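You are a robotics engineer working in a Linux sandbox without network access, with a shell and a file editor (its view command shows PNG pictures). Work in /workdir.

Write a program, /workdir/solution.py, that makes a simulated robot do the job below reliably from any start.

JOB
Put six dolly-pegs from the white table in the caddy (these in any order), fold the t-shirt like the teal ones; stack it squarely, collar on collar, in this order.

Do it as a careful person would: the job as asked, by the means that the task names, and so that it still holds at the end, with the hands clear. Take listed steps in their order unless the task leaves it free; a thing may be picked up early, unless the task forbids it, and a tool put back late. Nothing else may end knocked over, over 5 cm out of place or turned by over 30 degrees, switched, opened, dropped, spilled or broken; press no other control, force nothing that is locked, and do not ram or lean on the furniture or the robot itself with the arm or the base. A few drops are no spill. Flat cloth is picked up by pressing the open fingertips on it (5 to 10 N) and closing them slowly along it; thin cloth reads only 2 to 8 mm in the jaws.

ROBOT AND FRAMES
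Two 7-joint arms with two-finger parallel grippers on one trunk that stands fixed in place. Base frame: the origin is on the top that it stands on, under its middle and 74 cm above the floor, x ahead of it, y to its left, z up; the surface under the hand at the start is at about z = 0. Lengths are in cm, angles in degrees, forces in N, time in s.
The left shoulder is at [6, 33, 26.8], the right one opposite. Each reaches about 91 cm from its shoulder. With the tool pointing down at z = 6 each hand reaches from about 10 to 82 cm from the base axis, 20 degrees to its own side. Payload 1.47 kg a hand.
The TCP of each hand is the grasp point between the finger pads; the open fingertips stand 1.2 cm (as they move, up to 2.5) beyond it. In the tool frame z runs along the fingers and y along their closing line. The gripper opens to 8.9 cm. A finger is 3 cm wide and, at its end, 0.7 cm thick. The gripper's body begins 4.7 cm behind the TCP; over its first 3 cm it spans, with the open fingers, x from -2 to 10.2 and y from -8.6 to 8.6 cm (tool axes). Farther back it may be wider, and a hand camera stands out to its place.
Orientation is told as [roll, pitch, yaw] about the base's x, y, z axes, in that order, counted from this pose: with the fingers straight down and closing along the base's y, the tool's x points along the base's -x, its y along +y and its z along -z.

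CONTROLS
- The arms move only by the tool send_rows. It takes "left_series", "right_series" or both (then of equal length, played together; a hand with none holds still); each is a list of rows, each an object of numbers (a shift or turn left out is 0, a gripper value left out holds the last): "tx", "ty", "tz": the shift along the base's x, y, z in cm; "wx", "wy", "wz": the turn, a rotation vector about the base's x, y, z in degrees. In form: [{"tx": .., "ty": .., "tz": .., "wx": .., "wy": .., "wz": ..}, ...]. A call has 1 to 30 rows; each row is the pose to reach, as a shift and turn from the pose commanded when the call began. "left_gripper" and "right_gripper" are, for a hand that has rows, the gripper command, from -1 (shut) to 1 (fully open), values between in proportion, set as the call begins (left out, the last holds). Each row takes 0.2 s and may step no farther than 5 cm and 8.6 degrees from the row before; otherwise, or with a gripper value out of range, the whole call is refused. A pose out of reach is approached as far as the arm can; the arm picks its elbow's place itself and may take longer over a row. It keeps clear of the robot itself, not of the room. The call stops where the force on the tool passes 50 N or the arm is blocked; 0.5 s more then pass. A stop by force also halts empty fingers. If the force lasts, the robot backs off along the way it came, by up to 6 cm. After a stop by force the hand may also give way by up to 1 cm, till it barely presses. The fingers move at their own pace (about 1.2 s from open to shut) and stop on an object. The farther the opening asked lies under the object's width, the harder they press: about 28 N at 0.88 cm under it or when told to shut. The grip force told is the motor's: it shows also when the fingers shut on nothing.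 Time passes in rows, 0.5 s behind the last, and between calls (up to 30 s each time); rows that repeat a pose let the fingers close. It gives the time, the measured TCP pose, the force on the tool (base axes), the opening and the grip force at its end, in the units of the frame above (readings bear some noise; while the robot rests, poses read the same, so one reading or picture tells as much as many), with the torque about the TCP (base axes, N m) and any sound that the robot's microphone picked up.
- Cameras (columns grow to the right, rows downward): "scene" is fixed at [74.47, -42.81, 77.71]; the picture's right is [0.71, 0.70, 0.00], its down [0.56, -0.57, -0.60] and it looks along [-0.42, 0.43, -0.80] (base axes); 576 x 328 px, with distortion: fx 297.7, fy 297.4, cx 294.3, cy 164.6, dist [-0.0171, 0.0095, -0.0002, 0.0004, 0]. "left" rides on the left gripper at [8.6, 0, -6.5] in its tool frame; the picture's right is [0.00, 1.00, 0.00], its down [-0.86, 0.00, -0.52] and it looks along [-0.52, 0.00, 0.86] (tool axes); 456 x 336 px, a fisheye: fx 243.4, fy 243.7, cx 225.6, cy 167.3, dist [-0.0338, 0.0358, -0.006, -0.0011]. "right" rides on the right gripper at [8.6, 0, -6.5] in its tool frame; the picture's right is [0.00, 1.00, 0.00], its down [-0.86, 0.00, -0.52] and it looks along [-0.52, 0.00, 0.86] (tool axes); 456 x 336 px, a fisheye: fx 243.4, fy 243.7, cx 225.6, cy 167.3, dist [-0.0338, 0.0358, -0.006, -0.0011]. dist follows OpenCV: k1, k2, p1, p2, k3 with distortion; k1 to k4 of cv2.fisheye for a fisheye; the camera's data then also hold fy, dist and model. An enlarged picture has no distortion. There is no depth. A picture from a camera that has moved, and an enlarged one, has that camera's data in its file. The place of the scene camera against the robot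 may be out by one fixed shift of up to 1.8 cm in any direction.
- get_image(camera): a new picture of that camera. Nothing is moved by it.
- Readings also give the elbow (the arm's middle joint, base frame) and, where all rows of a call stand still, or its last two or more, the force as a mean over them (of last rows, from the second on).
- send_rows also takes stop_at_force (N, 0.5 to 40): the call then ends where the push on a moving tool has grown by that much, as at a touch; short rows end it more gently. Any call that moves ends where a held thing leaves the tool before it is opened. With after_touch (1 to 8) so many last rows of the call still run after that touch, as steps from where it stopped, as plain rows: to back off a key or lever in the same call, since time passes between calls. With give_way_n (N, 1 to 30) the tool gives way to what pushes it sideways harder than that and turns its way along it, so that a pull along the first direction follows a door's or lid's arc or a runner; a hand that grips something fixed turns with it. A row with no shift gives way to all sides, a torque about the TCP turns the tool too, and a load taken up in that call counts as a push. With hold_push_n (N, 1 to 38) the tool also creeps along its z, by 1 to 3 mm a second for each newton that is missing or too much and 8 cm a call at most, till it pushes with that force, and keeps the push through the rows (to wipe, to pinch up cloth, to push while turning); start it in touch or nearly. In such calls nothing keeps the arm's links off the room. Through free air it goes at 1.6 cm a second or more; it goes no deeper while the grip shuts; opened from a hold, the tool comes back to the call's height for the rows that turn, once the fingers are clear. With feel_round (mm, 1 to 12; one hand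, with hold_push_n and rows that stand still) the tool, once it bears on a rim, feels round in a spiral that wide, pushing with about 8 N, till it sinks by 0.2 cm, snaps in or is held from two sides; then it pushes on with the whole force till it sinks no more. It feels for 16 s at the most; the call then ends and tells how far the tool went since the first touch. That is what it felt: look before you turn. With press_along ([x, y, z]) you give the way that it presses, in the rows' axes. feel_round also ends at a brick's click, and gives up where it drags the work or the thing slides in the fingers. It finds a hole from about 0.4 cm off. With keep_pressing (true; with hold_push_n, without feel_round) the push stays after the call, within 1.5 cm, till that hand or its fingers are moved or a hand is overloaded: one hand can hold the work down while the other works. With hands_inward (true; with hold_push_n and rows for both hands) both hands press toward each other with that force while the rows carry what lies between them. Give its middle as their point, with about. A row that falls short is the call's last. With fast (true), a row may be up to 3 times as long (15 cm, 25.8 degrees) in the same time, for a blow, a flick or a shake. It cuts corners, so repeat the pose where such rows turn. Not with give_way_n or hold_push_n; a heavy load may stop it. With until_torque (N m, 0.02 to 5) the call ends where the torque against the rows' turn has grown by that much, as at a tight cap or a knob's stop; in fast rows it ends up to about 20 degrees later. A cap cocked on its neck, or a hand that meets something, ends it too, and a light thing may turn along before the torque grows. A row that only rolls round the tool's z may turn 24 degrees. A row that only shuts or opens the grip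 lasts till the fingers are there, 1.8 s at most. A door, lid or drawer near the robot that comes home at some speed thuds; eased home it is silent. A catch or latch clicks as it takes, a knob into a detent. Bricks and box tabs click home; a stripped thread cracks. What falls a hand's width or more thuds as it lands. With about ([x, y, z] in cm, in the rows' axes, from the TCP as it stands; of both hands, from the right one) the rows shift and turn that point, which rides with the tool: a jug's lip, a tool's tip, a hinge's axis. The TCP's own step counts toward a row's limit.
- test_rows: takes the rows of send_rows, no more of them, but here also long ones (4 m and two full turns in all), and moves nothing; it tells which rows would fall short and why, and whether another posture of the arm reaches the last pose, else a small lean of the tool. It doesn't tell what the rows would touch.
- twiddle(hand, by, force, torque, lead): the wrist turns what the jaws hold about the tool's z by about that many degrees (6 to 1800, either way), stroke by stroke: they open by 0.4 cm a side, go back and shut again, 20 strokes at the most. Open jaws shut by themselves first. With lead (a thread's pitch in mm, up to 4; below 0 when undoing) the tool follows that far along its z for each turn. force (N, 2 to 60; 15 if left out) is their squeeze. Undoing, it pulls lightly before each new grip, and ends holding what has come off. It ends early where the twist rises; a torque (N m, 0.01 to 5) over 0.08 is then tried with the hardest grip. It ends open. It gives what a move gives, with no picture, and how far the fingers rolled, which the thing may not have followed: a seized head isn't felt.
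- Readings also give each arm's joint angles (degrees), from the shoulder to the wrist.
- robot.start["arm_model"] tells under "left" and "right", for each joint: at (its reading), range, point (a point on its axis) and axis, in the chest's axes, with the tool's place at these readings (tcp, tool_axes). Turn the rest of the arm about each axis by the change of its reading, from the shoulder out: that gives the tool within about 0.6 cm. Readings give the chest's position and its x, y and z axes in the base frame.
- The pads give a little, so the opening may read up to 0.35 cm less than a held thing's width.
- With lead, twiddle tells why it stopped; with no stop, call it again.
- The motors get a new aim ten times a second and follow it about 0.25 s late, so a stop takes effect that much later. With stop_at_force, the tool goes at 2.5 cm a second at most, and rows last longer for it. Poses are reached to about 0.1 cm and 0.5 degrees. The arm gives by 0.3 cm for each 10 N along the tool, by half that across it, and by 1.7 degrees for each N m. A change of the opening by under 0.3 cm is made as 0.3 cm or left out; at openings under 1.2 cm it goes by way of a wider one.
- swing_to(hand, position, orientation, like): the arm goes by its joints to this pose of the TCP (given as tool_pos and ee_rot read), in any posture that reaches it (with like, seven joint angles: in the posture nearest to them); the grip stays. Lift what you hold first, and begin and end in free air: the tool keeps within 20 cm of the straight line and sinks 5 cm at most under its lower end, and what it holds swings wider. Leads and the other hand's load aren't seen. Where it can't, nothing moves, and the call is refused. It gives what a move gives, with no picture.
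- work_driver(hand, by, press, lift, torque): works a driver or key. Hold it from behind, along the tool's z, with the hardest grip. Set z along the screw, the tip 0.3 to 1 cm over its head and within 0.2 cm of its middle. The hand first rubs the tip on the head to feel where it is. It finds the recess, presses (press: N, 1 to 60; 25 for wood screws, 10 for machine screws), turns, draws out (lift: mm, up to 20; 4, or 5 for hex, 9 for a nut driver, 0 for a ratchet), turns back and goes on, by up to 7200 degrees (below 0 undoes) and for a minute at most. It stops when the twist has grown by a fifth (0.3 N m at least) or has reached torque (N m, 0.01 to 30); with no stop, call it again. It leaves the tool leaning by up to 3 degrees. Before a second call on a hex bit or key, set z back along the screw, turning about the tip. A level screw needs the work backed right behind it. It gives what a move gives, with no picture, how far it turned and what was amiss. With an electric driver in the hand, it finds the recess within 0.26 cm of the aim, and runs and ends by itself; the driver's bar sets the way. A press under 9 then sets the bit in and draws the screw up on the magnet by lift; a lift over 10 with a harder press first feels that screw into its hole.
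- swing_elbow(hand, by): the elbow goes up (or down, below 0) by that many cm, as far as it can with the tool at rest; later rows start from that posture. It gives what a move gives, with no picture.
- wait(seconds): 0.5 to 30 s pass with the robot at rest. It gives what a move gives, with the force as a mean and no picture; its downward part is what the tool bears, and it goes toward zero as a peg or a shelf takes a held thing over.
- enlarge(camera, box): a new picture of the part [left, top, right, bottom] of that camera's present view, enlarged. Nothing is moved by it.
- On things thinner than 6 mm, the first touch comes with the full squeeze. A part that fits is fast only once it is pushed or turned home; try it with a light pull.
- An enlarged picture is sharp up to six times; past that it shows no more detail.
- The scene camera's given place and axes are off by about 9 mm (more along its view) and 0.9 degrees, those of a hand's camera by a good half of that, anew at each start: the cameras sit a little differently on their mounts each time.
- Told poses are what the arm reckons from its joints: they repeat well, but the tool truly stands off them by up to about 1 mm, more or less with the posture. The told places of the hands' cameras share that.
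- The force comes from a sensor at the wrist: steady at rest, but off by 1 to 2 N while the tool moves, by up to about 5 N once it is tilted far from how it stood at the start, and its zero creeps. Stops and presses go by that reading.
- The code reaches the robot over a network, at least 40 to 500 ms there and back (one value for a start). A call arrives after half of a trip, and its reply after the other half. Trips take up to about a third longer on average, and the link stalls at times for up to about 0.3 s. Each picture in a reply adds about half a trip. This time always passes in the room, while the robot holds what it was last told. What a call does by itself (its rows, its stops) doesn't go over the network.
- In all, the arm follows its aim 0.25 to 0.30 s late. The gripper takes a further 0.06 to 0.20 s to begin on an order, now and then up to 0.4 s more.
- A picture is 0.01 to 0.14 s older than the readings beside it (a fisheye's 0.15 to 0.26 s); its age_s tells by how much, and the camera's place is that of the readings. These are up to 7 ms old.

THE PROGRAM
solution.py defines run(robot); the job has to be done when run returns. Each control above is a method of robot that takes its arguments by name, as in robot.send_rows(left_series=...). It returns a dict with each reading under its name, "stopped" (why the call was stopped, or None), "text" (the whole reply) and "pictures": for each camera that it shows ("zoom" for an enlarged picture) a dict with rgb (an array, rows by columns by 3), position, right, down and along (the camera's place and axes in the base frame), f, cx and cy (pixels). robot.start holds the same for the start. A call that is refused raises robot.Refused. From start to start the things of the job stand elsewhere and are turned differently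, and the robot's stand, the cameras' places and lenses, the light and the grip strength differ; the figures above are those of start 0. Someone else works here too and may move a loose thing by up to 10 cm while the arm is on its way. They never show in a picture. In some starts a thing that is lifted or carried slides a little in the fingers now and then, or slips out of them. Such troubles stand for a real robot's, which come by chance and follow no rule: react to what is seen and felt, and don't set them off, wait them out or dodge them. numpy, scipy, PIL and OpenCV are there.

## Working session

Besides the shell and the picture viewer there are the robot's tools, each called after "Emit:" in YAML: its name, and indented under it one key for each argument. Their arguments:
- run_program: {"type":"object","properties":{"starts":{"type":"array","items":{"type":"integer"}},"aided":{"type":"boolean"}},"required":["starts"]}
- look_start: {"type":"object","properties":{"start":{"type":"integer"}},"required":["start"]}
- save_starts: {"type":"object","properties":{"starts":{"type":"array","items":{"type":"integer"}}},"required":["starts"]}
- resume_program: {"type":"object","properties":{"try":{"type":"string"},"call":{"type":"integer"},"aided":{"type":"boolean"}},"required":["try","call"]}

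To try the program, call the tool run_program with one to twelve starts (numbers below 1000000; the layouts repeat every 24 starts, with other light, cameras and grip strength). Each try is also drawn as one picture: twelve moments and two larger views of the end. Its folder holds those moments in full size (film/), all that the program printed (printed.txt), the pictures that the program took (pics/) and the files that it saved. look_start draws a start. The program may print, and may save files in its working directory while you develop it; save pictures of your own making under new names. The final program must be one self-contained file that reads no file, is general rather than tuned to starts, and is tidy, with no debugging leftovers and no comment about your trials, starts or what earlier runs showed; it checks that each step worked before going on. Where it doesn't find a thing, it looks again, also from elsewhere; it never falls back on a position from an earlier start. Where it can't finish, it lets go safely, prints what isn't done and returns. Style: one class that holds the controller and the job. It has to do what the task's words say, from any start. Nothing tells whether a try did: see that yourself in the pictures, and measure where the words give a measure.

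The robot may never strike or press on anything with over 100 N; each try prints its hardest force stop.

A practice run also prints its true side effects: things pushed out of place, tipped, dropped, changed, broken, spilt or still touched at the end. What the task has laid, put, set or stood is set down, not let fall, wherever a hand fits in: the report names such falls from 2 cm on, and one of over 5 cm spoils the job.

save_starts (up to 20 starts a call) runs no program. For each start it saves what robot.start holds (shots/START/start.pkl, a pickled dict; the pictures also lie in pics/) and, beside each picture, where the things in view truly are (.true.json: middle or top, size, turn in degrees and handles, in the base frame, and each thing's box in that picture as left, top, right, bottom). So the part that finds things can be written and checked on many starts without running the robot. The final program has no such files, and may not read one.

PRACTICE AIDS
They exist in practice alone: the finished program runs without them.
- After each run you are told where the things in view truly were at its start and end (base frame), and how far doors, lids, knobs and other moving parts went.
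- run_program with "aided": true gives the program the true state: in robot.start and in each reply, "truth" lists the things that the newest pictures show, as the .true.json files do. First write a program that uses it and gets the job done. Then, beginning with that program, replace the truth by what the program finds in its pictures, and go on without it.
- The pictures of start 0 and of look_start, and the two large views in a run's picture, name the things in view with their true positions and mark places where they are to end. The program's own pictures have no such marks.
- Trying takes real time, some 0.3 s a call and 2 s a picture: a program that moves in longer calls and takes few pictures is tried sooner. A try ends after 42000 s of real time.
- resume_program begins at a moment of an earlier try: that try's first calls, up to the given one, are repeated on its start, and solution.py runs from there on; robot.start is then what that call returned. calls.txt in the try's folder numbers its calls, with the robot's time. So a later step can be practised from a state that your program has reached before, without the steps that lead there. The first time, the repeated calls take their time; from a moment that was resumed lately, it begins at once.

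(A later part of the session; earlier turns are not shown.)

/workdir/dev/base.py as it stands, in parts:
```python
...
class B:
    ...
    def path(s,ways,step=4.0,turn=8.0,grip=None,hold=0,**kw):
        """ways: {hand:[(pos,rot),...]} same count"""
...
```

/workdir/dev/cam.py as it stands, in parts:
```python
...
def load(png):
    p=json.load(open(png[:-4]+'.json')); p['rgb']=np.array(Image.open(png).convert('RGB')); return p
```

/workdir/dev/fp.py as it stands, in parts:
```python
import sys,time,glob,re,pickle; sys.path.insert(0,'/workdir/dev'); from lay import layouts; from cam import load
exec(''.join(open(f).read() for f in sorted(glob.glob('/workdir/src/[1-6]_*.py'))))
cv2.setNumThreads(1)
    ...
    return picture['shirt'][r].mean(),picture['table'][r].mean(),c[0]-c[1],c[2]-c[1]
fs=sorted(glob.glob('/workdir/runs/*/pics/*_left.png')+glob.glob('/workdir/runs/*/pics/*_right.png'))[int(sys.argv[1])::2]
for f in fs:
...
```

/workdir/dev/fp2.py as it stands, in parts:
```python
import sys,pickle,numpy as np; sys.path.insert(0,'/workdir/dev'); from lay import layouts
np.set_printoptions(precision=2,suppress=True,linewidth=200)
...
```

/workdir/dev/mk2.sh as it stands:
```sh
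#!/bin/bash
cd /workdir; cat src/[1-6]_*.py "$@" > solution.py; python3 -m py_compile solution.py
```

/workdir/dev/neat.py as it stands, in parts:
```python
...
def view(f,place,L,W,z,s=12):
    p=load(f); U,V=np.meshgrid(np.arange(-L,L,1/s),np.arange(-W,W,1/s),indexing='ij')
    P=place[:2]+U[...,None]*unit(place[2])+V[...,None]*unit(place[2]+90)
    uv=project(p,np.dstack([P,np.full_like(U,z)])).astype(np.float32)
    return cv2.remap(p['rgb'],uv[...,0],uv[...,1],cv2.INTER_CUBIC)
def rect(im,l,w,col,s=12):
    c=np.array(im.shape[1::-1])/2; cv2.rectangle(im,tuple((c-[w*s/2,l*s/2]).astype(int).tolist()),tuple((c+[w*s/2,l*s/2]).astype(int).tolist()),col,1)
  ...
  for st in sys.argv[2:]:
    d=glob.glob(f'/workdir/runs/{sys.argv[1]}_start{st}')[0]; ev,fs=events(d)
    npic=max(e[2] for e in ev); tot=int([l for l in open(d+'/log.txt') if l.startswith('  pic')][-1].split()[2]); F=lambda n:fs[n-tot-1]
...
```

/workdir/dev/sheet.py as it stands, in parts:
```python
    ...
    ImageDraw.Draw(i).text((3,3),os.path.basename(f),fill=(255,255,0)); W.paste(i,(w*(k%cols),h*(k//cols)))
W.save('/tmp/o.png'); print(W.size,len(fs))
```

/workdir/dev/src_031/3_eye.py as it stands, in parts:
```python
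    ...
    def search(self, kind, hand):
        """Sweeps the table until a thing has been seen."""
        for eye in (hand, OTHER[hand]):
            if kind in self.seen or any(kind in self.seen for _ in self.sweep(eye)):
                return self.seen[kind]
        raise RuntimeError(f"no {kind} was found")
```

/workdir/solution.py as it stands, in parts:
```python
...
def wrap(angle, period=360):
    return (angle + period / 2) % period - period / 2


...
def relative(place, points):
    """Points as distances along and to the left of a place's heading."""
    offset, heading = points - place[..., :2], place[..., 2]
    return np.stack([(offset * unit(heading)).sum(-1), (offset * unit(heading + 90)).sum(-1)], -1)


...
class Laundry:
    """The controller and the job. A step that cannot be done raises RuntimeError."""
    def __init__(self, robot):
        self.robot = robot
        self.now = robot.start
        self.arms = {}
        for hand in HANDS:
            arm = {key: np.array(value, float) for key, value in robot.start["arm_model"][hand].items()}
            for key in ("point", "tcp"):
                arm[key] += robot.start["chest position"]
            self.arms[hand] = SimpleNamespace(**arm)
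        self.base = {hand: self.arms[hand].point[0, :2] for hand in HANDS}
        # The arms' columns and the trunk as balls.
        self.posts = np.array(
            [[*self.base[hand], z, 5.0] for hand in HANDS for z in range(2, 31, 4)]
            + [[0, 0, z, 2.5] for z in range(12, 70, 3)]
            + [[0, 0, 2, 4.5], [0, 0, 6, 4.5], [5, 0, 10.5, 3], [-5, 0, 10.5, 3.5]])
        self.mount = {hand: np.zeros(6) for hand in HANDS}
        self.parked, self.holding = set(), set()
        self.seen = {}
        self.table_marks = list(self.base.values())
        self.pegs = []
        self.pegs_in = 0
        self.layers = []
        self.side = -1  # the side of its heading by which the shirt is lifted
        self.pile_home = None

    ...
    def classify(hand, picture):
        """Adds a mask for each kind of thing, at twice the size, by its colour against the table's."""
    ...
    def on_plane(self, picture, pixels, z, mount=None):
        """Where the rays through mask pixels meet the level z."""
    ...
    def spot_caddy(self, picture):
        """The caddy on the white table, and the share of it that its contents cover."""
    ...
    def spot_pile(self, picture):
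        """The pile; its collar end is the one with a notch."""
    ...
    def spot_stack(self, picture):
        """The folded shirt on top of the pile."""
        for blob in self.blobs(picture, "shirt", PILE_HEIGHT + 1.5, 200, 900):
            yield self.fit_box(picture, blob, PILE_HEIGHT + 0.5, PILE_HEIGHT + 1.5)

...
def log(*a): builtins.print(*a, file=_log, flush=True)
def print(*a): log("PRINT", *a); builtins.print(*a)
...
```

Emit:
run_program:
  starts: [81,93]

```text
start 81: the program ran to its end; ended at 463 s after 248 calls; force stops 0; side effects: none; picture: runs/032_start81/film.png
truly, at the start (base frame, cm): dolly-peg middle [45.1, -24.7, 0.8], turned 153.0 degrees; caddy top [20.0, -21.4, 0.4], turned -16.0 degrees; dolly-peg middle [33.7, -35.4, 0.8], turned -171.0 degrees; dolly-peg middle [70.9, 8.0, 0.8], turned 11.0 degrees; dolly-peg middle [64.2, -26.4, 0.8], turned 5.0 degrees; dolly-peg middle [66.7, -8.2, 0.8], turned -107.0 degrees; dolly-peg middle [44.3, -39.2, 0.8], turned -127.0 degrees; small orange t-shirt middle [39.1, 19.3, 0.2], its own corners (two of the hem, then the upper outer ends) [[61.4, 1.6, 0.2], [63.0, 34.8, 0.2], [28.9, 45.1, 0.3], [26.4, -5.3, 0.3]], the middle of its top edge [18.8, 20.3, 0.2], 100% lying open; caddy middle [20.0, -21.4, 2.5], turned -16.0 degrees
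truly, at the end (base frame, cm): dolly-peg middle [20.1, -21.6, 1.2], turned 164.0 degrees; caddy top [20.0, -21.4, 0.4], turned -16.0 degrees; dolly-peg middle [17.0, -21.0, 1.2], turned 164.0 degrees; dolly-peg middle [23.0, -22.1, 1.2], turned -16.0 degrees; dolly-peg middle [19.9, -21.1, 2.8], turned 76.0 degrees; dolly-peg middle [19.0, -24.6, 2.8], turned -106.0 degrees; dolly-peg middle [20.9, -18.6, 2.8], turned -107.0 degrees; small orange t-shirt middle [53.1, 62.6, 5.5], its own corners (two of the hem, then the upper outer ends) [[46.6, 55.7, 5.2], [43.7, 62.0, 4.9], [47.4, 57.2, 5.3], [46.8, 64.4, 6.3]], the middle of its top edge [43.3, 57.0, 4.3], 27% lying open; folded teal t-shirt middle [52.3, 61.9, 3.1], turned 113.0 degrees; folded teal t-shirt middle [51.7, 61.5, 1.0], turned 115.0 degrees

start 93: the program ran to its end; ended at 531 s after 263 calls; force stops 0; side effects: none; picture: runs/032_start93/film.png
truly, at the start (base frame, cm): dolly-peg middle [41.3, -52.0, 0.8], turned 40.0 degrees; caddy top [33.3, -38.5, 0.4], turned 101.0 degrees; dolly-peg middle [-0.1, -51.0, 0.8], turned -63.0 degrees; dolly-peg middle [19.8, -61.7, 0.8], turned 40.0 degrees; dolly-peg middle [5.4, -64.2, 0.8], turned -4.0 degrees; dolly-peg middle [50.3, -55.3, 0.8], turned -89.0 degrees; dolly-peg middle [22.6, -54.1, 0.8], turned -73.0 degrees; small orange t-shirt middle [30.4, -6.0, 0.2], its own corners (two of the hem, then the upper outer ends) [[53.5, -22.7, 0.2], [53.5, 10.6, 0.2], [18.9, 19.2, 0.3], [18.9, -31.2, 0.3]], the middle of its top edge [10.1, -6.0, 0.2], 100% lying open; caddy middle [33.3, -38.5, 2.5], turned 101.0 degrees
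truly, at the end (base frame, cm): dolly-peg middle [33.5, -38.6, 1.2], turned 102.0 degrees; caddy top [33.3, -38.5, 0.4], turned 101.0 degrees; dolly-peg middle [32.7, -35.5, 1.2], turned 99.0 degrees; dolly-peg middle [33.8, -41.9, 1.2], turned -79.0 degrees; dolly-peg middle [33.0, -38.9, 2.8], turned 9.0 degrees; dolly-peg middle [30.2, -39.3, 2.8], turned -168.0 degrees; dolly-peg middle [36.3, -38.1, 2.8], turned 12.0 degrees; small orange t-shirt middle [33.8, 35.2, 5.8], its own corners (two of the hem, then the upper outer ends) [[26.0, 34.1, 4.8], [25.5, 38.6, 4.8], [26.9, 32.2, 6.6], [28.6, 37.0, 6.3]], the middle of its top edge [23.1, 38.3, 4.3], 26% lying open; caddy middle [33.3, -38.5, 2.5], turned 101.0 degrees; folded teal t-shirt middle [32.5, 35.9, 3.1], turned 76.0 degrees; folded teal t-shirt middle [31.8, 36.3, 1.0], turned 77.0 degrees
```

```bash
cd /workdir; cat > dev/neat2.py <<'E'
# neat2.py run start... : stack over the pile outline, final stack, and last caddy view; needs no log
import sys,glob,re,os,pickle; sys.path.insert(0,'/workdir/dev'); from cam import load,project; from neat import view,rect
from PIL import Image
exec(''.join(open(f).read() for f in sorted(glob.glob('/workdir/src/[1-6]_*.py'))))
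np.set_printoptions(precision=1,suppress=True,linewidth=200)
if os.path.exists('/tmp/o.png'): os.remove('/tmp/o.png')
J=Laundry(SimpleNamespace(start=pickle.load(open('/workdir/shots/0/start.pkl','rb'))))
def pic(f):
    p=load(f); p['position']=np.array(p['position']); return J.classify('left',p)
cols=[]
for st in sys.argv[2:]:
    d=f'/workdir/runs/{sys.argv[1]}_start{st}'; num=lambda f:int(os.path.basename(f).split('_')[0])
    ims=[np.zeros((360,336,3),np.uint8) for _ in range(2)]+[np.zeros((240,336,3),np.uint8)]
    stacks=[];pile=None
    for f in sorted(glob.glob(d+'/pics/*_left.png'),key=num)[::-1][:16]:
        p=pic(f)
        if p['position'][2]<29: continue
        P=[b for b in J.spot_pile(p) if b.whole and np.linalg.norm(b.centre-p['position'][:2])<22]
        if P: pile=P[0]; break
        stacks+=[(f,b) for b in J.spot_stack(p) if b.whole and b.size[0]<30 and np.linalg.norm(b.centre-p['position'][:2])<22]
    if pile and stacks:
        f,b=stacks[-1]; ims[0]=view(f,pile.place,15,14,5.5); rect(ims[0],*pile.size,(0,255,255)); rect(ims[0],*(pile.size+3),(255,0,0))
        r=relative(pile.place,J.on_plane(pic(f),b.pixels,5.3)); e=np.array([-r.min(0),r.max(0)])-pile.size/2
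        print(st,'pile',pile.size,'packet',b.size,'edges collar,fold',e[:,0],'sides',e[:,1],'turn %.1f'%wrap(b.place[2]-pile.place[2],90),open(d+'/printed.txt').read().strip())
        f,b=stacks[0]; pl=b.place.copy(); pl[2]=pile.place[2]+wrap(pl[2]-pile.place[2],180); ims[1]=view(f,pl,15,14,5.5)
    else: print(st,'no stack',open(d+'/printed.txt').read().strip())
    for f in sorted(glob.glob(d+'/pics/*t.png'),key=num)[::-1]:
        q=load(f)
        if not 22<q['position'][2]<38: continue
        C=[b for b in J.spot_caddy(pic(f)) if b.whole and np.linalg.norm(b.centre-q['position'][:2])<22]
        if C: ims[2]=view(f,C[0].place,10,14,3); break
    cv2.putText(ims[0],st,(3,14),0,.6,(0,0,255)); cols.append(np.vstack(ims))
im=np.hstack(cols) if len(cols)<7 else np.vstack([np.hstack((cols+[cols[0]*0]*6)[i:i+6]) for i in (0,6)])
Image.fromarray(im).resize((im.shape[1]*3//4,im.shape[0]*3//4),Image.LANCZOS).save('/tmp/o.png')
E
python3 dev/neat2.py 032 81 93; grep -E "^(find|set_peg_down.*False|take_peg.*None|PRINT)|FAILED" runs/032_start*/log.txt | cut -c1-200; grep -h "^measure \['caddy" runs/032_start*/log.txt | grep -o "'\(left\|right\)'\]\|'contents': [0-9.]*" | tr '\n' ' '; cp -r src dev/src_032; bash dev/mk2.sh; tail -5 solution.py
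```

```text
81 pile [21.3 17.6] packet [22.6 18.6] edges collar,fold [1.2 0.5] sides [0.8 0.4] turn 1.9 
93 pile [21.6 18.1] packet [22.1 19.8] edges collar,fold [0.2 0.7] sides [1.1 0.8] turn 0.6 
runs/032_start81/log.txt:find ['print', 42, 'left'] -> {'area': 31.8, 'whole': 1.0, 'centre': [35.76, 20.14]} 
runs/032_start81/log.txt:find ['caddy', 34, 'right'] -> {'area': 201.52, 'whole': 1.0, 'centre': [20.39, -21.0], 'contents': 0.01, 'place': [20.04, -21.53, -16.24], 'size': [14.7, 12.87]} 
runs/032_start81/log.txt:take_peg  -> None 
runs/032_start81/log.txt:find ['pile', 42, 'left'] -> {'area': 342.17, 'whole': 1.0, 'centre': [53.7, 62.79], 'place': [53.52, 62.71, 29.39], 'size': [21.53, 17.68]} 
runs/032_start93/log.txt:find ['print', 42, 'left'] -> {'area': 33.31, 'whole': 1.0, 'centre': [27.69, -6.12]} 
runs/032_start93/log.txt:find ['caddy', 34, 'right'] -> {'area': 196.0, 'whole': 1.0, 'centre': [33.58, -38.61], 'contents': 0.01, 'place': [33.28, -38.68, -78.38], 'size': [15.09, 12.72]} 
runs/032_start93/log.txt:find ['pile', 42, 'left'] -> {'area': 340.02, 'whole': 1.0, 'centre': [32.5, 37.33], 'place': [31.92, 37.34, -12.75], 'size': [21.07, 17.85]} 
'right'] 'contents': 0.01 'right'] 'contents': 0.09 'left'] 'contents': 0.16 'left'] 'contents': 0.24 'left'] 'contents': 0.27 'right'] 'contents': 0.34 'left'] 'contents': 0.38 'right'] 'contents': 0.01 'right'] 'contents': 0.08 'right'] 'contents': 0.15 'right'] 'contents': 0.23 'right'] 'contents': 0.25 'right'] 'contents': 0.31 'right'] 'contents': 0.35             self.park(hand)


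def run(robot):
    Laundry(robot).work()
```

View /tmp/o.png

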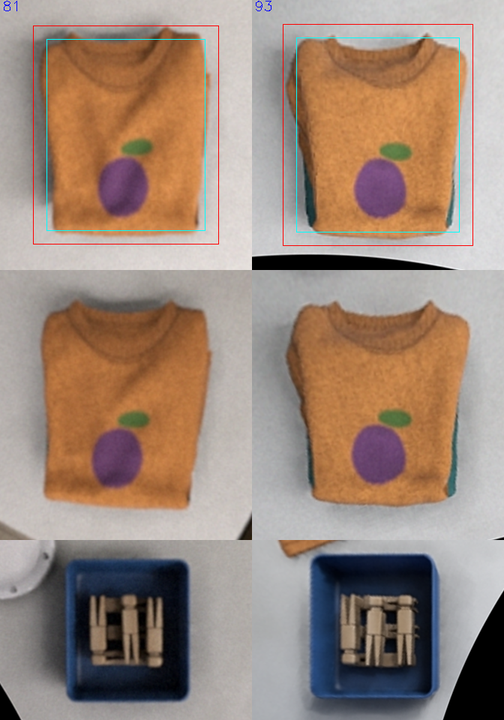

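```bash
cd /workdir; awk '/^find \[.pile/{p=1} p' runs/032_start93/log.txt | cut -c1-250 | grep -v "^  pic"; python3 dev/neat.py 032 81 93; cp /tmp/o.png /tmp/a.png; python3 dev/neat.py 030 65 69;  cp /tmp/o.png /tmp/b.png; python3 -c "
from PIL import Image
a=Image.open('/tmp/a.png');b=Image.open('/tmp/b.png');w=Image.new('RGB',(a.width+b.width,a.height));w.paste(a,(0,0));w.paste(b,(a.width,0));w.save('/tmp/o.png')"
```

```text
find ['pile', 42, 'left'] -> {'area': 340.02, 'whole': 1.0, 'centre': [32.5, 37.33], 'place': [31.92, 37.34, -12.75], 'size': [21.07, 17.85]} 
  swing left [ 25.5  -6.1  48.9 180.   17.    0. ] ok [ 70.  -5.   3.  77. -16. 102.  70.] 
measure ['shirt', [31.1, -6.1], 60] -> {'area': 1568.69, 'whole': 1.0, 'centre': [31.02, -6.11], 'place': [31.19, -6.11, 0.0], 'size': [44.65, 51.38]} 
plan_berth  -> [[33.2, -9.1, 10.0], [34.6, 22.6, -6.8], (7, 6)] 
plan_strip [] -> [33.2, -9.1, 10.0] 
  swing left [ 35.1  57.4  28.  220.    0.    0. ] ok [-39. -19.  -1. 124.  -0.  75.   0.] 
  send 1 3.5 {} [ 341 t=345] l [  35.1   57.5   28.  -140.     0.2    0. ] F[0.0, 0.0, 0.2] w3.51 g0.0 | r [ 35.1 -57.4  28.  140.   -0.1   0.2] F[-0.5, 0.0, 0.1] w3.51 g0.0
  swing left [ 51.5   2.   13.7 180.    0.    4.9] ok [ 32.  17.   0. 107.   5.  53.  30.] 
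  swing right [ 13.4   2.   13.7 180.    0.   10.5] ok [ 75.  -8.   4. 135.  -2.  62.  80.] 
in_place ['left', 'shirt', 1] -> True 
in_place ['right', 'shirt', 1] -> True 
  send 7 None {} [ 352 t=355] l [ 51.5   1.9   0.7 179.8   0.1   0.3] F[0.0, 0.0, -0.1] w3.51 g0.1 | r [  13.4    2.     0.7 -179.9    0.1    0.2] F[-0.3, -0.1, 0.1] w3.51 g0.1
  send 3 3.5 {'hold_push_n': 8, 'press_along': [0, 0, -1]} [ 359 t=356] l [ 51.6   1.8   0.3 179.8   0.3   0.3] F[-1.7, 1.2, 8.1] w3.51 g0.5 | r [  13.4    2.1    0.2 -179.9    0.1    0.1] F[-2.0, -1.7, 8.8] w3.55 g0.8
  send 2 0 {'hold_push_n': 8, 'press_along': [0, 0, -1]} [ 430 t=362] l [ 51.7   1.8   0.3 179.7   0.5   0.3] F[-1.1, 1.0, 7.7] w0.41 g28.5 | r [  13.5    2.2    0.2 -179.9    0.    -0.1] F[2.1, -0.6, 8.0] w0.44 g7.4
  send 3 None {} [ 446 t=364] l [ 51.5   2.    0.6 179.7   0.3   0.2] F[-0.2, 0.1, 0.2] w0.41 g27.5 | r [  13.5    2.     0.6 -179.8   -0.2    0.2] F[-0.1, -0.1, -0.3] w0.44 g7.3
pinch  -> True 
  send 16 None {} [ 477 t=368] l [  52.4    0.5   34.6 -169.8   -0.2    7.6] F[-0.8, -0.2, -0.3] w0.41 g28.1 | r [  14.3   -6.2   34.7 -170.4    0.4   21.2] F[0.5, 0.3, -0.5] w0.44 g7.4
carry lq[31, 14, 2, 77, 5, 84, 42] rq[73, -19, 6, 112, -6, 107, 68] w [0.41, 0.44] off [0.1, 0.0]
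  send 2 0 {} [ 486 t=369] l [  52.4    0.5   34.6 -169.8   -0.1    7.7] F[-0.9, 0.1, -0.3] w0.41 g28.6 | r [  14.3   -6.2   34.6 -170.4    0.4   21.3] F[0.5, 0.4, -0.4] w0.44 g6.9
  send 30 None {} [ 537 t=376] l [  52.5   -0.1    3.  -170.    -0.1    2.5] F[-0.8, 0.1, -0.2] w0.37 g27.8 | r [  14.5   -6.8    3.1 -170.    -0.2    4.7] F[0.3, -0.2, -0.1] w0.41 g7.0
  send 2 None {} [ 551 t=377] l [  52.1    2.     1.1 -170.1    0.2    0.2] F[-0.8, -0.3, 0.9] w0.37 g27.7 | r [  14.1   -4.8    1.1 -170.1   -0.3    0. ] F[0.3, 0.0, 0.3] w0.41 g6.5
carry lq[36, 31, -2, 108, 2, 40, 42] rq[74, -8, -1, 165, 0, 24, 64] w [0.37, 0.41] off [0.1, 0.1]
  send 1 3.0 {} [ 565 t=378] l [  52.1    2.     1.  -170.1    0.1    0.2] F[-0.1, 0.3, -0.1] w2.96 g0.1 | r [  14.1   -4.7    1.1 -170.    -0.2   -0.1] F[-0.5, 0.0, 0.0] w3.0 g0.0
  send 5 None {} [ 572 t=380] l [  52.     3.1   15.1 -170.1    0.2    0.2] F[-0.1, 0.2, -0.5] w2.96 g0.0 | r [  13.8   -3.8   15.  -170.    -0.2   -0.2] F[-0.4, 0.1, 0.0] w3.0 g0.0
  send 1 8.9 {} [ 574 t=382] l [  52.     3.    15.1 -170.1    0.1    0.2] F[-0.1, 0.2, -0.2] w8.88 g0.0 | r [  13.9   -3.7   15.  -170.    -0.2   -0.1] F[-0.4, -0.1, -0.2] w3.0 g0.1
  swing right [ 35.1 -57.4  28.  140.    0.    0. ] ok [-38. -19.  -1. 124.  -0.  76.   0.] 
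  swing left [ 32.2  -3.6  38.9 100.   17.    0. ] ok [ 50. -18.  -0. 110.   9.  73. -32.] 
measure ['strip', [33.2, -9.1, 10.0], 50] -> {'area': 631.33, 'whole': 1.0, 'centre': [33.77, -7.58], 'place': [33.48, -7.64, 11.14], 'size': [44.07, 15.26], 'waist': 14.88} 
fold_sides [] -> None 
  swing left [ 38.6  38.5  33.6 189.5  -3.9   0. ] ok [ -9. -24.  -0. 118.  -0.  90.   0.] 
measure ['pile', [31.9, 37.3, -12.8], 42] -> {'area': 339.88, 'whole': 1.0, 'centre': [32.48, 37.42], 'place': [31.95, 37.34, -13.22], 'size': [21.14, 17.88]} 
plan_berth  -> [[33.5, -7.6, 11.1], [33.5, 22.4, -7.2], (7, 6)] 
  swing left [ 31.9  51.1  10.8 436.8   0.    0. ] ok [ -32.  -22.   -2.  155.   -1.   47. -137.] 
in_place ['left', 'pile', 7.2] -> True 
  send 22 None {'stop_at_force': 5} [ 597 t=405] l [32.  51.1 -0.2 76.6 -0.2  0.1] F[-0.3, 0.1, 0.1] w8.88 g0.0 | r [ 35.1 -57.4  28.  140.   -0.1   0. ] F[-0.2, 0.0, -0.1] w3.0 g0.0
  send 5 None {} [ 598 t=407] l [31.3 48.6 -0.2 76.6 -0.1 -0.4] F[-0.2, 0.5, 0.1] w8.88 g0.1 | r [ 35.1 -57.4  28.  140.   -0.1   0. ] F[-0.2, 0.0, -0.1] w3.0 g0.1
  send 14 None {} [ 604 t=410] l [32.  36.1 -0.3 82.7  0.3  0.2] F[-0.3, 0.1, 0.1] w8.88 g0.1 | r [ 35.1 -57.4  28.  140.   -0.1   0. ] F[-0.3, 0.1, -0.1] w3.0 g0.0
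  send 3 None {} [ 606 t=412] l [32.  36.1 11.7 82.7  0.1  0. ] F[-0.2, -0.2, -0.1] w8.88 g0.1 | r [ 35.1 -57.4  28.  140.   -0.1   0. ] F[-0.4, 0.2, 0.0] w3.0 g0.0
push  -> True 
  swing left [ 36.8  21.1  32.8 159.    1.1   0. ] ok [ 20. -30.   0. 124.   0.  84.  -0.] 
measure ['pile', [33.5, 22.4, -7.2], 42] -> {'area': 339.08, 'whole': 1.0, 'centre': [33.46, 22.59], 'place': [33.04, 22.75, -2.93], 'size': [21.5, 17.71]} 
plan_berth  -> [[33.5, -7.6, 11.1], [35.0, 28.4, -2.9], (7, 6)] 
  swing left [ 29.7   9.6  10.8 267.1   0.    0. ] ok [ 42. -18.   2. 152.   1.  46. 131.] 
in_place ['left', 'pile', 7.2] -> True 
  send 22 None {'stop_at_force': 5} [ 634 t=435] l [ 29.6   9.5  -0.2 -93.   -0.4   0. ] F[0.0, 0.2, 0.1] w8.88 g0.0 | r [ 35.1 -57.4  28.  140.   -0.1   0. ] F[-0.3, 0.1, 0.0] w3.0 g0.2
  send 5 None {} [ 635 t=436] l [ 29.8  12.1  -0.2 -92.9   0.1   0.2] F[0.0, 0.3, 0.0] w8.88 g0.1 | r [ 35.1 -57.4  28.  140.   -0.1   0. ] F[-0.3, 0.1, 0.0] w3.0 g0.0
  send 10 None {} [ 639 t=439] l [ 31.6  15.3  -0.3 -93.    0.2   0.2] F[-0.2, 0.3, -0.2] w8.88 g0.0 | r [ 35.1 -57.4  28.  140.   -0.1   0. ] F[-0.3, 0.1, 0.0] w3.0 g0.2
  send 3 None {} [ 640 t=441] l [ 31.6  15.2  11.7 -93.    0.    0.4] F[-0.5, 0.1, 0.0] w8.88 g0.1 | r [ 35.1 -57.4  28.  140.   -0.1   0. ] F[-0.3, 0.1, 0.0] w3.0 g0.1
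push  -> True 
  swing left [ 37.3  28.1  34.1 171.   -6.9   0. ] ok [  8. -24.   0. 116.   0.  94.   0.] 
measure ['pile', [35.0, 28.4, -2.9], 42] -> {'area': 339.85, 'whole': 1.0, 'centre': [35.21, 27.93], 'place': [34.84, 27.91, -5.44], 'size': [21.33, 17.83]} 
fetch_pile [] -> None 
  swing left [ 35.1  57.4  28.  220.    0.    0. ] ok [-39. -19.  -1. 124.  -0.  76.   0.] 
  send 1 6.3 {} [ 646 t=448] l [  35.1   57.4   28.  -140.1    0.1    0.2] F[-0.1, 0.2, -0.1] w6.29 g0.1 | r [ 35.1 -57.4  28.  140.   -0.1   0. ] F[-0.3, 0.1, 0.0] w6.33 g0.0
  swing left [ 32.4   4.2  14.  -80.1   0.   -2.8] ok [ 42.  -9.   5. 138.   4.  53. 144.] 
  swing right [ 36.2 -17.5  14.7 -80.1  33.  -13.3] ok [   5.  -10.    0.  141.   34.   69. -109.] 
in_place ['left', 'strip', 2] -> True 
  send 10 None {} [ 656 t=458] l [ 33.5  -1.7   1.2 -80.    0.2   0.1] F[0.1, 0.2, 0.2] w6.29 g0.0 | r [ 35.2 -11.6   1.8 -80.2  33.2  -0.4] F[-0.5, -0.1, 0.2] w6.33 g0.0
  send 3 6.3 {'hold_push_n': 8, 'press_along': [0, 0, -1]} [ 669 t=459] l [ 33.5  -1.7   0.2 -80.    0.2   0.2] F[-0.3, 0.4, 0.7] w6.29 g0.6 | r [ 35.2 -11.6   1.  -80.3  33.2  -0.3] F[-0.8, -0.3, 2.6] w6.33 g1.0
  send 3 6.3 {'hold_push_n': 8, 'press_along': [0, 0, -1]} [ 691 t=462] l [ 33.5  -1.7  -0.  -80.1   0.    0.1] F[-1.5, 1.4, 7.9] w6.36 g1.7 | r [ 35.4 -11.6   0.9 -80.1  33.3   0. ] F[-0.8, 0.2, 7.7] w6.33 g0.8
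  send 2 0 {'hold_push_n': 8, 'press_along': [0, 0, -1]} [ 731 t=464] l [ 33.6  -1.9   0.5 -80.2  -0.4   0.3] F[0.6, -0.5, 8.1] w0.85 g28.0 | r [ 35.3 -11.6   1.3 -80.2  33.2   0. ] F[-1.1, 0.0, 7.6] w0.81 g27.7
  send 3 None {} [ 762 t=467] l [ 33.5  -1.6   0.9 -80.2   0.    0.2] F[0.0, -0.8, 0.6] w0.81 g27.3 | r [ 35.2 -11.7   1.7 -80.2  33.1  -0.2] F[-0.6, 0.5, 0.4] w0.78 g27.6
pinch  -> True 
  send 10 None {} [ 797 t=469] l [ 33.5  -1.9  26.3 -80.2  -3.7  -0.3] F[0.0, 0.3, -0.7] w0.81 g27.0 | r [ 35.2 -11.5  27.1 -80.   32.8  -8.6] F[-0.3, -0.3, -0.3] w0.78 g26.4
carry lq[41, -10, 9, 118, 4, 68, 148] rq[10, -22, 3, 133, 35, 79, -95] w [0.81, 0.78] off [0.1, 0.1]
  send 19 None {} [ 862 t=475] l [ 22.9  34.6  26.4 -95.3  -4.1 -37. ] F[-0.2, 0.1, -0.2] w0.78 g26.1 | r [ 22.   25.   27.  -95.4  33.    2.6] F[-0.1, 0.1, -0.7] w0.78 g26.3
carry lq[30, -29, -28, 132, -7, 111, 96] rq[9, 1, 65, 119, 6, 27, -16] w [0.78, 0.78] off [0.1, 0.1]
  send 1 0 {} [ 873 t=476] l [ 22.9  34.6  26.4 -95.3  -4.1 -37. ] F[-0.1, 0.1, -0.1] w0.78 g26.0 | r [ 22.   25.   27.  -95.4  33.    2.6] F[-0.1, 0.1, -0.6] w0.78 g27.2
  send 14 None {} [ 925 t=479] l [ 43.9  32.8   6.  -95.5  -3.9  -0.4] F[-0.5, 0.4, 0.8] w0.78 g26.8 | r [ 42.8  23.2   6.8 -95.3  33.3   1.4] F[-1.2, 0.3, 1.0] w0.78 g26.8
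carry lq[32, -3, -34, 146, 4, 37, 80] rq[13, 43, 42, 108, -30, 12, -17] w [0.78, 0.78] off [0.1, 0.2]
  send 1 3.0 {} [ 957 t=481] l [ 43.9  32.8   6.  -95.5  -4.   -0.3] F[0.3, 0.5, 0.1] w2.96 g0.2 | r [ 42.9  23.1   6.7 -95.4  33.2   1.4] F[-0.2, -0.2, -0.1] w2.96 g0.1
  send 5 None {} [ 977 t=483] l [ 44.8  32.6  20.  -95.4  -3.8  -0.1] F[0.2, 0.4, -0.3] w2.96 g0.0 | r [ 43.9  23.   20.6 -95.4  33.2   1.4] F[-0.3, 0.4, -0.2] w2.96 g0.0
  send 1 8.9 {} [ 979 t=484] l [ 44.8  32.7  20.  -95.4  -3.8  -0.2] F[0.2, 0.4, -0.1] w8.88 g0.1 | r [ 43.9  23.   20.6 -95.5  33.2   1.4] F[-0.3, 0.4, -0.1] w2.96 g0.0
  swing right [ 35.1 -57.4  28.  140.    0.    0. ] ok [-39. -19.  -1. 124.  -0.  75.   0.] 
  swing left [ 37.3  27.5  36.  170.   -6.3   0. ] ok [ 10. -24.   0. 113.   0.  97.  -0.] 
measure ['stack', [34.8, 27.9, -5.4], 44] -> {'area': 345.93, 'whole': 1.0, 'centre': [34.94, 27.91], 'place': [35.24, 27.73, -4.93], 'size': [21.87, 19.53]} 
fold_onto_pile [] -> None 
  swing left [ 38.3  14.6  10.9 265.1  25.    0. ] ok [ 32.   1.  10. 132. -22.  64. 140.] 
in_place ['left', 'stack', 7.2] -> True 
  send 22 None {'stop_at_force': 5} [ 992 t=499] l [ 38.3  14.7  -0.1 -94.7  24.9  -0.1] F[0.3, 0.6, -0.2] w8.88 g0.0 | r [ 35.1 -57.5  27.9 140.2   0.1   0.1] F[-0.3, -0.1, 0.0] w2.96 g0.0
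  send 5 None {} [ 994 t=501] l [ 38.5  17.2  -0.1 -94.8  25.3   0.2] F[0.2, 0.4, -0.1] w8.88 g0.1 | r [ 35.1 -57.5  27.9 140.2   0.1   0.1] F[-0.3, -0.1, 0.0] w2.96 g0.0
  send 10 None {} [1027 t=504] l [  33.1   23.7   -0.1 -103.1   24.9   -0.2] F[0.3, 0.5, -0.3] w8.88 g0.1 | r [ 35.1 -57.5  27.9 140.3   0.1   0.1] F[-0.3, -0.1, -0.1] w2.96 g0.1
  send 3 None {} [1029 t=505] l [  33.2   23.6   11.9 -103.3   24.7    0. ] F[0.6, 0.5, 0.1] w8.88 g0.2 | r [ 35.1 -57.5  27.9 140.3   0.1   0.1] F[-0.2, -0.1, 0.0] w2.96 g0.0
push  -> True 
  swing left [ 38.8  38.3  35.5 189.2  -3.    0. ] ok [ -8. -24.  -1. 115.  -0.  92.   0.] 
measure ['stack', [32.0, 37.2, -12.9], 44] -> {'area': 351.91, 'whole': 1.0, 'centre': [33.53, 35.62], 'place': [33.54, 35.28, -15.87], 'size': [22.17, 19.74]} 
  swing left [ 48.1  32.5  10.9 344.1  25.    0. ] ok [  3.  19.   0. 108.  -5.  78. 170.] 
in_place ['left', 'stack', 7.2] -> True 
  send 22 None {'stop_at_force': 5} [1041 t=519] l [ 48.1  32.5  -0.1 -16.   25.1  -0.1] F[0.3, 0.4, 0.0] w8.88 g0.0 | r [ 35.1 -57.5  27.9 140.3   0.1   0.1] F[-0.2, -0.1, 0.0] w2.96 g0.0
  send 5 None {} [1042 t=521] l [ 45.7  33.2  -0.1 -15.9  25.    0.4] F[0.4, 0.3, -0.1] w8.88 g0.0 | r [ 35.1 -57.5  27.9 140.2   0.1   0.1] F[-0.1, -0.1, 0.0] w2.96 g0.1
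  send 6 None {} [1060 t=523] l [ 46.4  33.6  -0.2 -13.3  24.7  -0.3] F[0.4, 0.1, 0.0] w8.88 g0.0 | r [ 35.1 -57.5  27.9 140.3   0.1   0.1] F[-0.2, -0.1, 0.0] w2.96 g0.1
  send 3 None {} [1061 t=524] l [ 46.3  33.6  11.9 -13.3  24.5  -0.2] F[0.3, 0.5, 0.1] w8.88 g0.1 | r [ 35.1 -57.5  27.9 140.3   0.1   0.1] F[-0.2, 0.0, 0.0] w2.96 g0.0
push  -> True 
  swing left [ 38.5  36.5  35.5 186.2  -3.    0. ] ok [ -6. -25.  -0. 116.  -0.  93.   0.] 
measure ['stack', [31.6, 35.8, -13.5], 44] -> {'area': 350.26, 'whole': 1.0, 'centre': [33.07, 35.8], 'place': [33.3, 35.59, -13.65], 'size': [21.98, 19.8]} 
return_pile [] -> None 
  swing left [ 35.1  57.4  28.  220.    0.    0. ] ok [-39. -19.  -1. 124.  -0.  76.   0.] 
```

View /tmp/o.png

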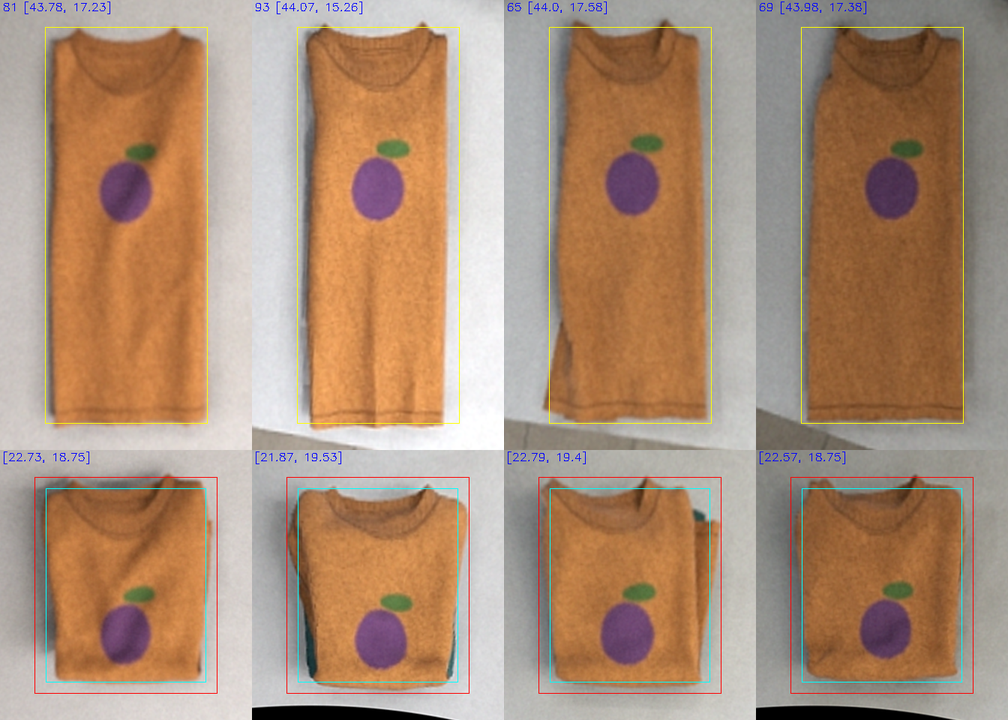

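```bash
cd /workdir; cat > dev/st.py <<'E'
import sys,glob,re,ast,numpy as np
def unit(a): return np.array([np.cos(np.radians(a)),np.sin(np.radians(a))])
for d in sorted(sum((glob.glob(f'/workdir/runs/{r}_start*') for r in sys.argv[1:]),[])):
    try: T=open(d+'/log.txt').read()
    except: continue
    m=re.search(r"plan_strip.*-> (\[.*\])",T); s=re.search(r"measure \['strip'.*-> (\{.*\})",T); k=re.search(r"measure \['stack'.*-> (\{.*\})",T)
    if not(m and s and k): continue
    p=np.array(ast.literal_eval(m[1])); s=ast.literal_eval(s[1]); k=ast.literal_eval(k[1]); src=open(d+'/solution.py').read()
    side=1 if int(d.split('start')[1])%24 in (17,21) else -1
    c=side*(np.array(s['place'][:2])-p[:2])@unit(p[2]+90)
    top=re.search(r"send 2 0 \{\} .*? l \[(.*?)\].*? r \[(.*?)\]",T)
    print(d[14:],'L',int(d.split('start')[1])%24,re.search(r'STRIP_WIDTH = ([\d.]+)',src)[1],'plan',p,'waist %.1f near %.1f far %.1f turn %.1f'%(s['waist'],c+s['waist']/2,c-s['waist']/2,s['place'][2]-p[2]),'rolls',[t.split()[-1] for t in top.groups()] if top else '','packet',k['size'],'fill %.2f'%(k['area']/np.prod(k['size'])))
E
python3 dev/st.py 022 026 027 028 029 030 031 032
```

```text
022_start48 L 0 16.3 plan [41.3 21.1  0. ] waist 16.9 near 9.0 far -7.9 turn 1.3 rolls ['4.1', '-3.5'] packet [22.86, 19.96] fill 0.86
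022_start49 L 1 16.3 plan [43.  16.4 -3.2] waist 16.7 near 8.7 far -8.0 turn 2.7 rolls ['5.9', '-0.4'] packet [22.65, 19.38] fill 0.87
022_start51 L 3 16.3 plan [38.2 11.9 -0.2] waist 17.3 near 9.3 far -8.0 turn 0.7 rolls ['6.5', '0.'] packet [22.63, 20.36] fill 0.86
022_start52 L 4 16.3 plan [44.1 16.3  1. ] waist 17.3 near 8.9 far -8.4 turn 0.9 rolls ['7.8', '0.1'] packet [22.83, 19.1] fill 0.89
022_start54 L 6 16.3 plan [39.2 21.2 -1.2] waist 17.3 near 8.9 far -8.4 turn 0.3 rolls ['2.9', '-3.2'] packet [22.68, 21.22] fill 0.83
022_start56 L 8 16.3 plan [43.1 17.8  2.2] waist 17.3 near 9.0 far -8.3 turn 0.7 rolls ['6.5', '0.2'] packet [22.45, 19.85] fill 0.86
022_start58 L 10 16.3 plan [41.3 22.1  0.8] waist 16.9 near 8.8 far -8.1 turn 2.0 rolls ['3.8', '-4.5'] packet [22.56, 19.09] fill 0.89
022_start62 L 14 16.3 plan [35.2 16.  13.4] waist 16.6 near 9.0 far -7.6 turn 1.3 rolls ['2.7', '-0.2'] packet [22.75, 19.71] fill 0.86
022_start64 L 16 16.3 plan [38.5 12.5  1.4] waist 16.9 near 9.0 far -7.9 turn 1.4 rolls ['6.3', '0.2'] packet [22.55, 19.73] fill 0.87
022_start65 L 17 16.3 plan [31.9 -6.1 19.4] waist 16.3 near 8.8 far -7.5 turn -0.7 rolls ['2.4', '21.8'] packet [22.52, 19.44] fill 0.85
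022_start69 L 21 16.3 plan [ 31.3 -11.8  10.2] waist 17.5 near 8.7 far -8.8 turn -0.4 rolls ['9.9', '28.2'] packet [22.19, 19.97] fill 0.87
022_start71 L 23 16.3 plan [35.7 17.2  4. ] waist 16.7 near 9.0 far -7.7 turn 1.1 rolls ['3.3', '0.3'] packet [22.73, 19.85] fill 0.87
028_start48 L 0 16.3 plan [41.3 21.   0. ] waist 17.1 near 8.9 far -8.2 turn 1.6 rolls ['4.2', '-3.4'] packet [22.82, 19.91] fill 0.86
028_start49 L 1 16.3 plan [43.2 16.5 -2.8] waist 17.4 near 9.0 far -8.4 turn -0.4 rolls ['6.4', '0.2'] packet [22.65, 19.68] fill 0.86
028_start51 L 3 16.3 plan [40.2 12.   0. ] waist 17.3 near 8.9 far -8.4 turn 1.4 rolls ['7.5', '0.'] packet [22.75, 20.18] fill 0.86
028_start52 L 4 16.3 plan [44.2 16.4  1. ] waist 17.1 near 8.9 far -8.1 turn 1.4 rolls ['7.8', '-0.2'] packet [22.9, 19.26] fill 0.86
028_start54 L 6 16.3 plan [39.2 21.3 -1.2] waist 17.6 near 9.1 far -8.5 turn -0.0 rolls ['3.1', '-3.5'] packet [23.48, 19.86] fill 0.87
028_start56 L 8 16.3 plan [43.1 17.8  2.2] waist 16.8 near 8.9 far -7.9 turn 1.2 rolls ['6.5', '-0.3'] packet [22.71, 19.3] fill 0.87
028_start58 L 10 16.3 plan [41.4 22.   0.8] waist 16.6 near 8.7 far -7.8 turn 1.3 rolls ['3.8', '-4.4'] packet [22.3, 19.01] fill 0.87
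028_start62 L 14 16.3 plan [35.1 16.   3.4] waist 17.1 near 8.7 far -8.3 turn 0.9 rolls ['3.3', '-0.4'] packet [22.65, 19.95] fill 0.86
028_start64 L 16 16.3 plan [40.4 12.3  1.4] waist 16.8 near 9.2 far -7.6 turn 1.3 rolls ['7.7', '0.'] packet [22.63, 19.45] fill 0.86
028_start65 L 17 16.3 plan [33.7 -9.3  9.2] waist 18.4 near 9.2 far -9.2 turn 0.6 rolls ['10.2', '22.7'] packet [22.64, 20.02] fill 0.88
028_start69 L 21 16.3 plan [33.2 -8.9 10. ] waist 18.4 near 9.2 far -9.3 turn 0.1 rolls ['9.1', '22.4'] packet [22.31, 20.2] fill 0.87
028_start71 L 23 16.3 plan [35.5 17.1  3.4] waist 16.9 near 9.1 far -7.8 turn 2.1 rolls ['3.', '0.1'] packet [22.57, 21.02] fill 0.84
030_start48 L 0 16.3 plan [41.2 21.   0. ] waist 16.6 near 9.2 far -7.4 turn 1.5 rolls ['4.5', '-0.9'] packet [22.7, 18.24] fill 0.88
030_start49 L 1 16.3 plan [43.2 16.5 -2.8] waist 16.4 near 8.9 far -7.5 turn 1.6 rolls ['7.', '-0.2'] packet [22.58, 18.24] fill 0.88
030_start51 L 3 16.3 plan [40.2 12.   0. ] waist 17.4 near 8.9 far -8.5 turn 1.2 rolls ['7.7', '0.'] packet [23.04, 21.68] fill 0.81
030_start52 L 4 16.3 plan [44.1 16.3  1. ] waist 17.0 near 9.1 far -7.9 turn 1.5 rolls ['7.6', '0.2'] packet [22.92, 19.06] fill 0.87
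030_start54 L 6 16.3 plan [39.2 21.2 -1.2] waist 17.6 near 9.1 far -8.4 turn -0.7 rolls ['2.9', '-3.2'] packet [23.31, 19.48] fill 0.86
030_start56 L 8 16.3 plan [43.  20.8  2.2] waist 16.3 near 9.0 far -7.3 turn 1.5 rolls ['6.3', '-1.1'] packet [22.21, 18.38] fill 0.87
030_start58 L 10 16.3 plan [41.3 22.   1. ] waist 17.2 near 8.7 far -8.5 turn 0.8 rolls ['3.6', '-4.7'] packet [22.39, 20.03] fill 0.86
030_start62 L 14 16.3 plan [35.1 15.9  3.6] waist 17.1 near 8.8 far -8.3 turn 1.4 rolls ['3.1', '-0.1'] packet [22.53, 19.1] fill 0.88
030_start64 L 16 16.3 plan [36.4 12.5 -8.8] waist 16.3 near 9.0 far -7.3 turn 1.1 rolls ['5.1', '-0.3'] packet [23.14, 19.17] fill 0.85
030_start65 L 17 16.3 plan [ 33.9 -12.1   9.4] waist 15.9 near 9.0 far -6.9 turn -0.8 rolls ['11.3', '24.3'] packet [22.79, 19.4] fill 0.83
030_start69 L 21 16.3 plan [33.2 -5.9 19.8] waist 17.0 near 9.1 far -7.9 turn 0.2 rolls ['2.2', '19.4'] packet [22.57, 18.75] fill 0.87
030_start71 L 23 16.3 plan [35.8 17.3  3.8] waist 16.4 near 9.0 far -7.4 turn 1.1 rolls ['3.4', '-0.1'] packet [22.51, 18.94] fill 0.87
031_start74 L 2 16.3 plan [41.3 17.8  0. ] waist 17.4 near 9.1 far -8.3 turn 1.2 rolls ['5.8', '0.1'] packet [22.88, 19.28] fill 0.87
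031_start75 L 3 16.3 plan [41.8 11.8  0.4] waist 16.6 near 9.0 far -7.5 turn 1.6 rolls ['9.6', '0.1'] packet [22.39, 18.71] fill 0.86
031_start77 L 5 16.3 plan [41.2  9.   0. ] waist 16.1 near 8.9 far -7.2 turn 0.8 rolls ['10.7', '3.4'] packet [22.57, 17.81] fill 0.88
031_start78 L 6 16.3 plan [39.3 24.1 -1.6] waist 16.6 near 9.0 far -7.6 turn 1.5 rolls ['2.7', '-5.7'] packet [23.19, 19.34] fill 0.85
031_start79 L 7 16.3 plan [44.1 19.7 -1.4] waist 16.6 near 9.0 far -7.6 turn 1.0 rolls ['6.', '-2.'] packet [22.37, 18.68] fill 0.86
031_start81 L 9 16.3 plan [39.9 10.2 -2.4] waist 16.2 near 9.0 far -7.3 turn 1.8 rolls ['9.', '1.8'] packet [22.57, 18.11] fill 0.88
031_start83 L 11 16.3 plan [44.3 19.2  0. ] waist 17.3 near 9.0 far -8.3 turn -0.3 rolls ['6.5', '-0.5'] packet [22.65, 19.35] fill 0.87
031_start85 L 13 16.3 plan [43.1 16.3  2. ] waist 16.3 near 9.0 far -7.3 turn 1.5 rolls ['8.', '-0.2'] packet [22.98, 18.73] fill 0.86
031_start89 L 17 16.3 plan [32.  -6.  19.6] waist 17.0 near 9.0 far -8.0 turn -1.1 rolls ['0.9', '20.4'] packet [22.73, 18.29] fill 0.88
031_start90 L 18 16.3 plan [40.   8.3 -0.4] waist 16.5 near 9.0 far -7.5 turn 1.4 rolls ['10.6', '5.3'] packet [22.66, 18.3] fill 0.89
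031_start91 L 19 16.3 plan [39.4 20.4  0.4] waist 16.5 near 9.0 far -7.4 turn 1.4 rolls ['4.1', '0.'] packet [22.68, 18.11] fill 0.88
032_start81 L 9 16.3 plan [39.8 10.3 -2.4] waist 17.1 near 9.2 far -7.9 turn 1.0 rolls ['8.7', '2.'] packet [22.73, 18.75] fill 0.87
032_start93 L 21 16.3 plan [33.2 -9.1 10. ] waist 14.9 near 8.8 far -6.1 turn 1.1 rolls ['7.7', '21.3'] packet [21.87, 19.53] fill 0.81
```

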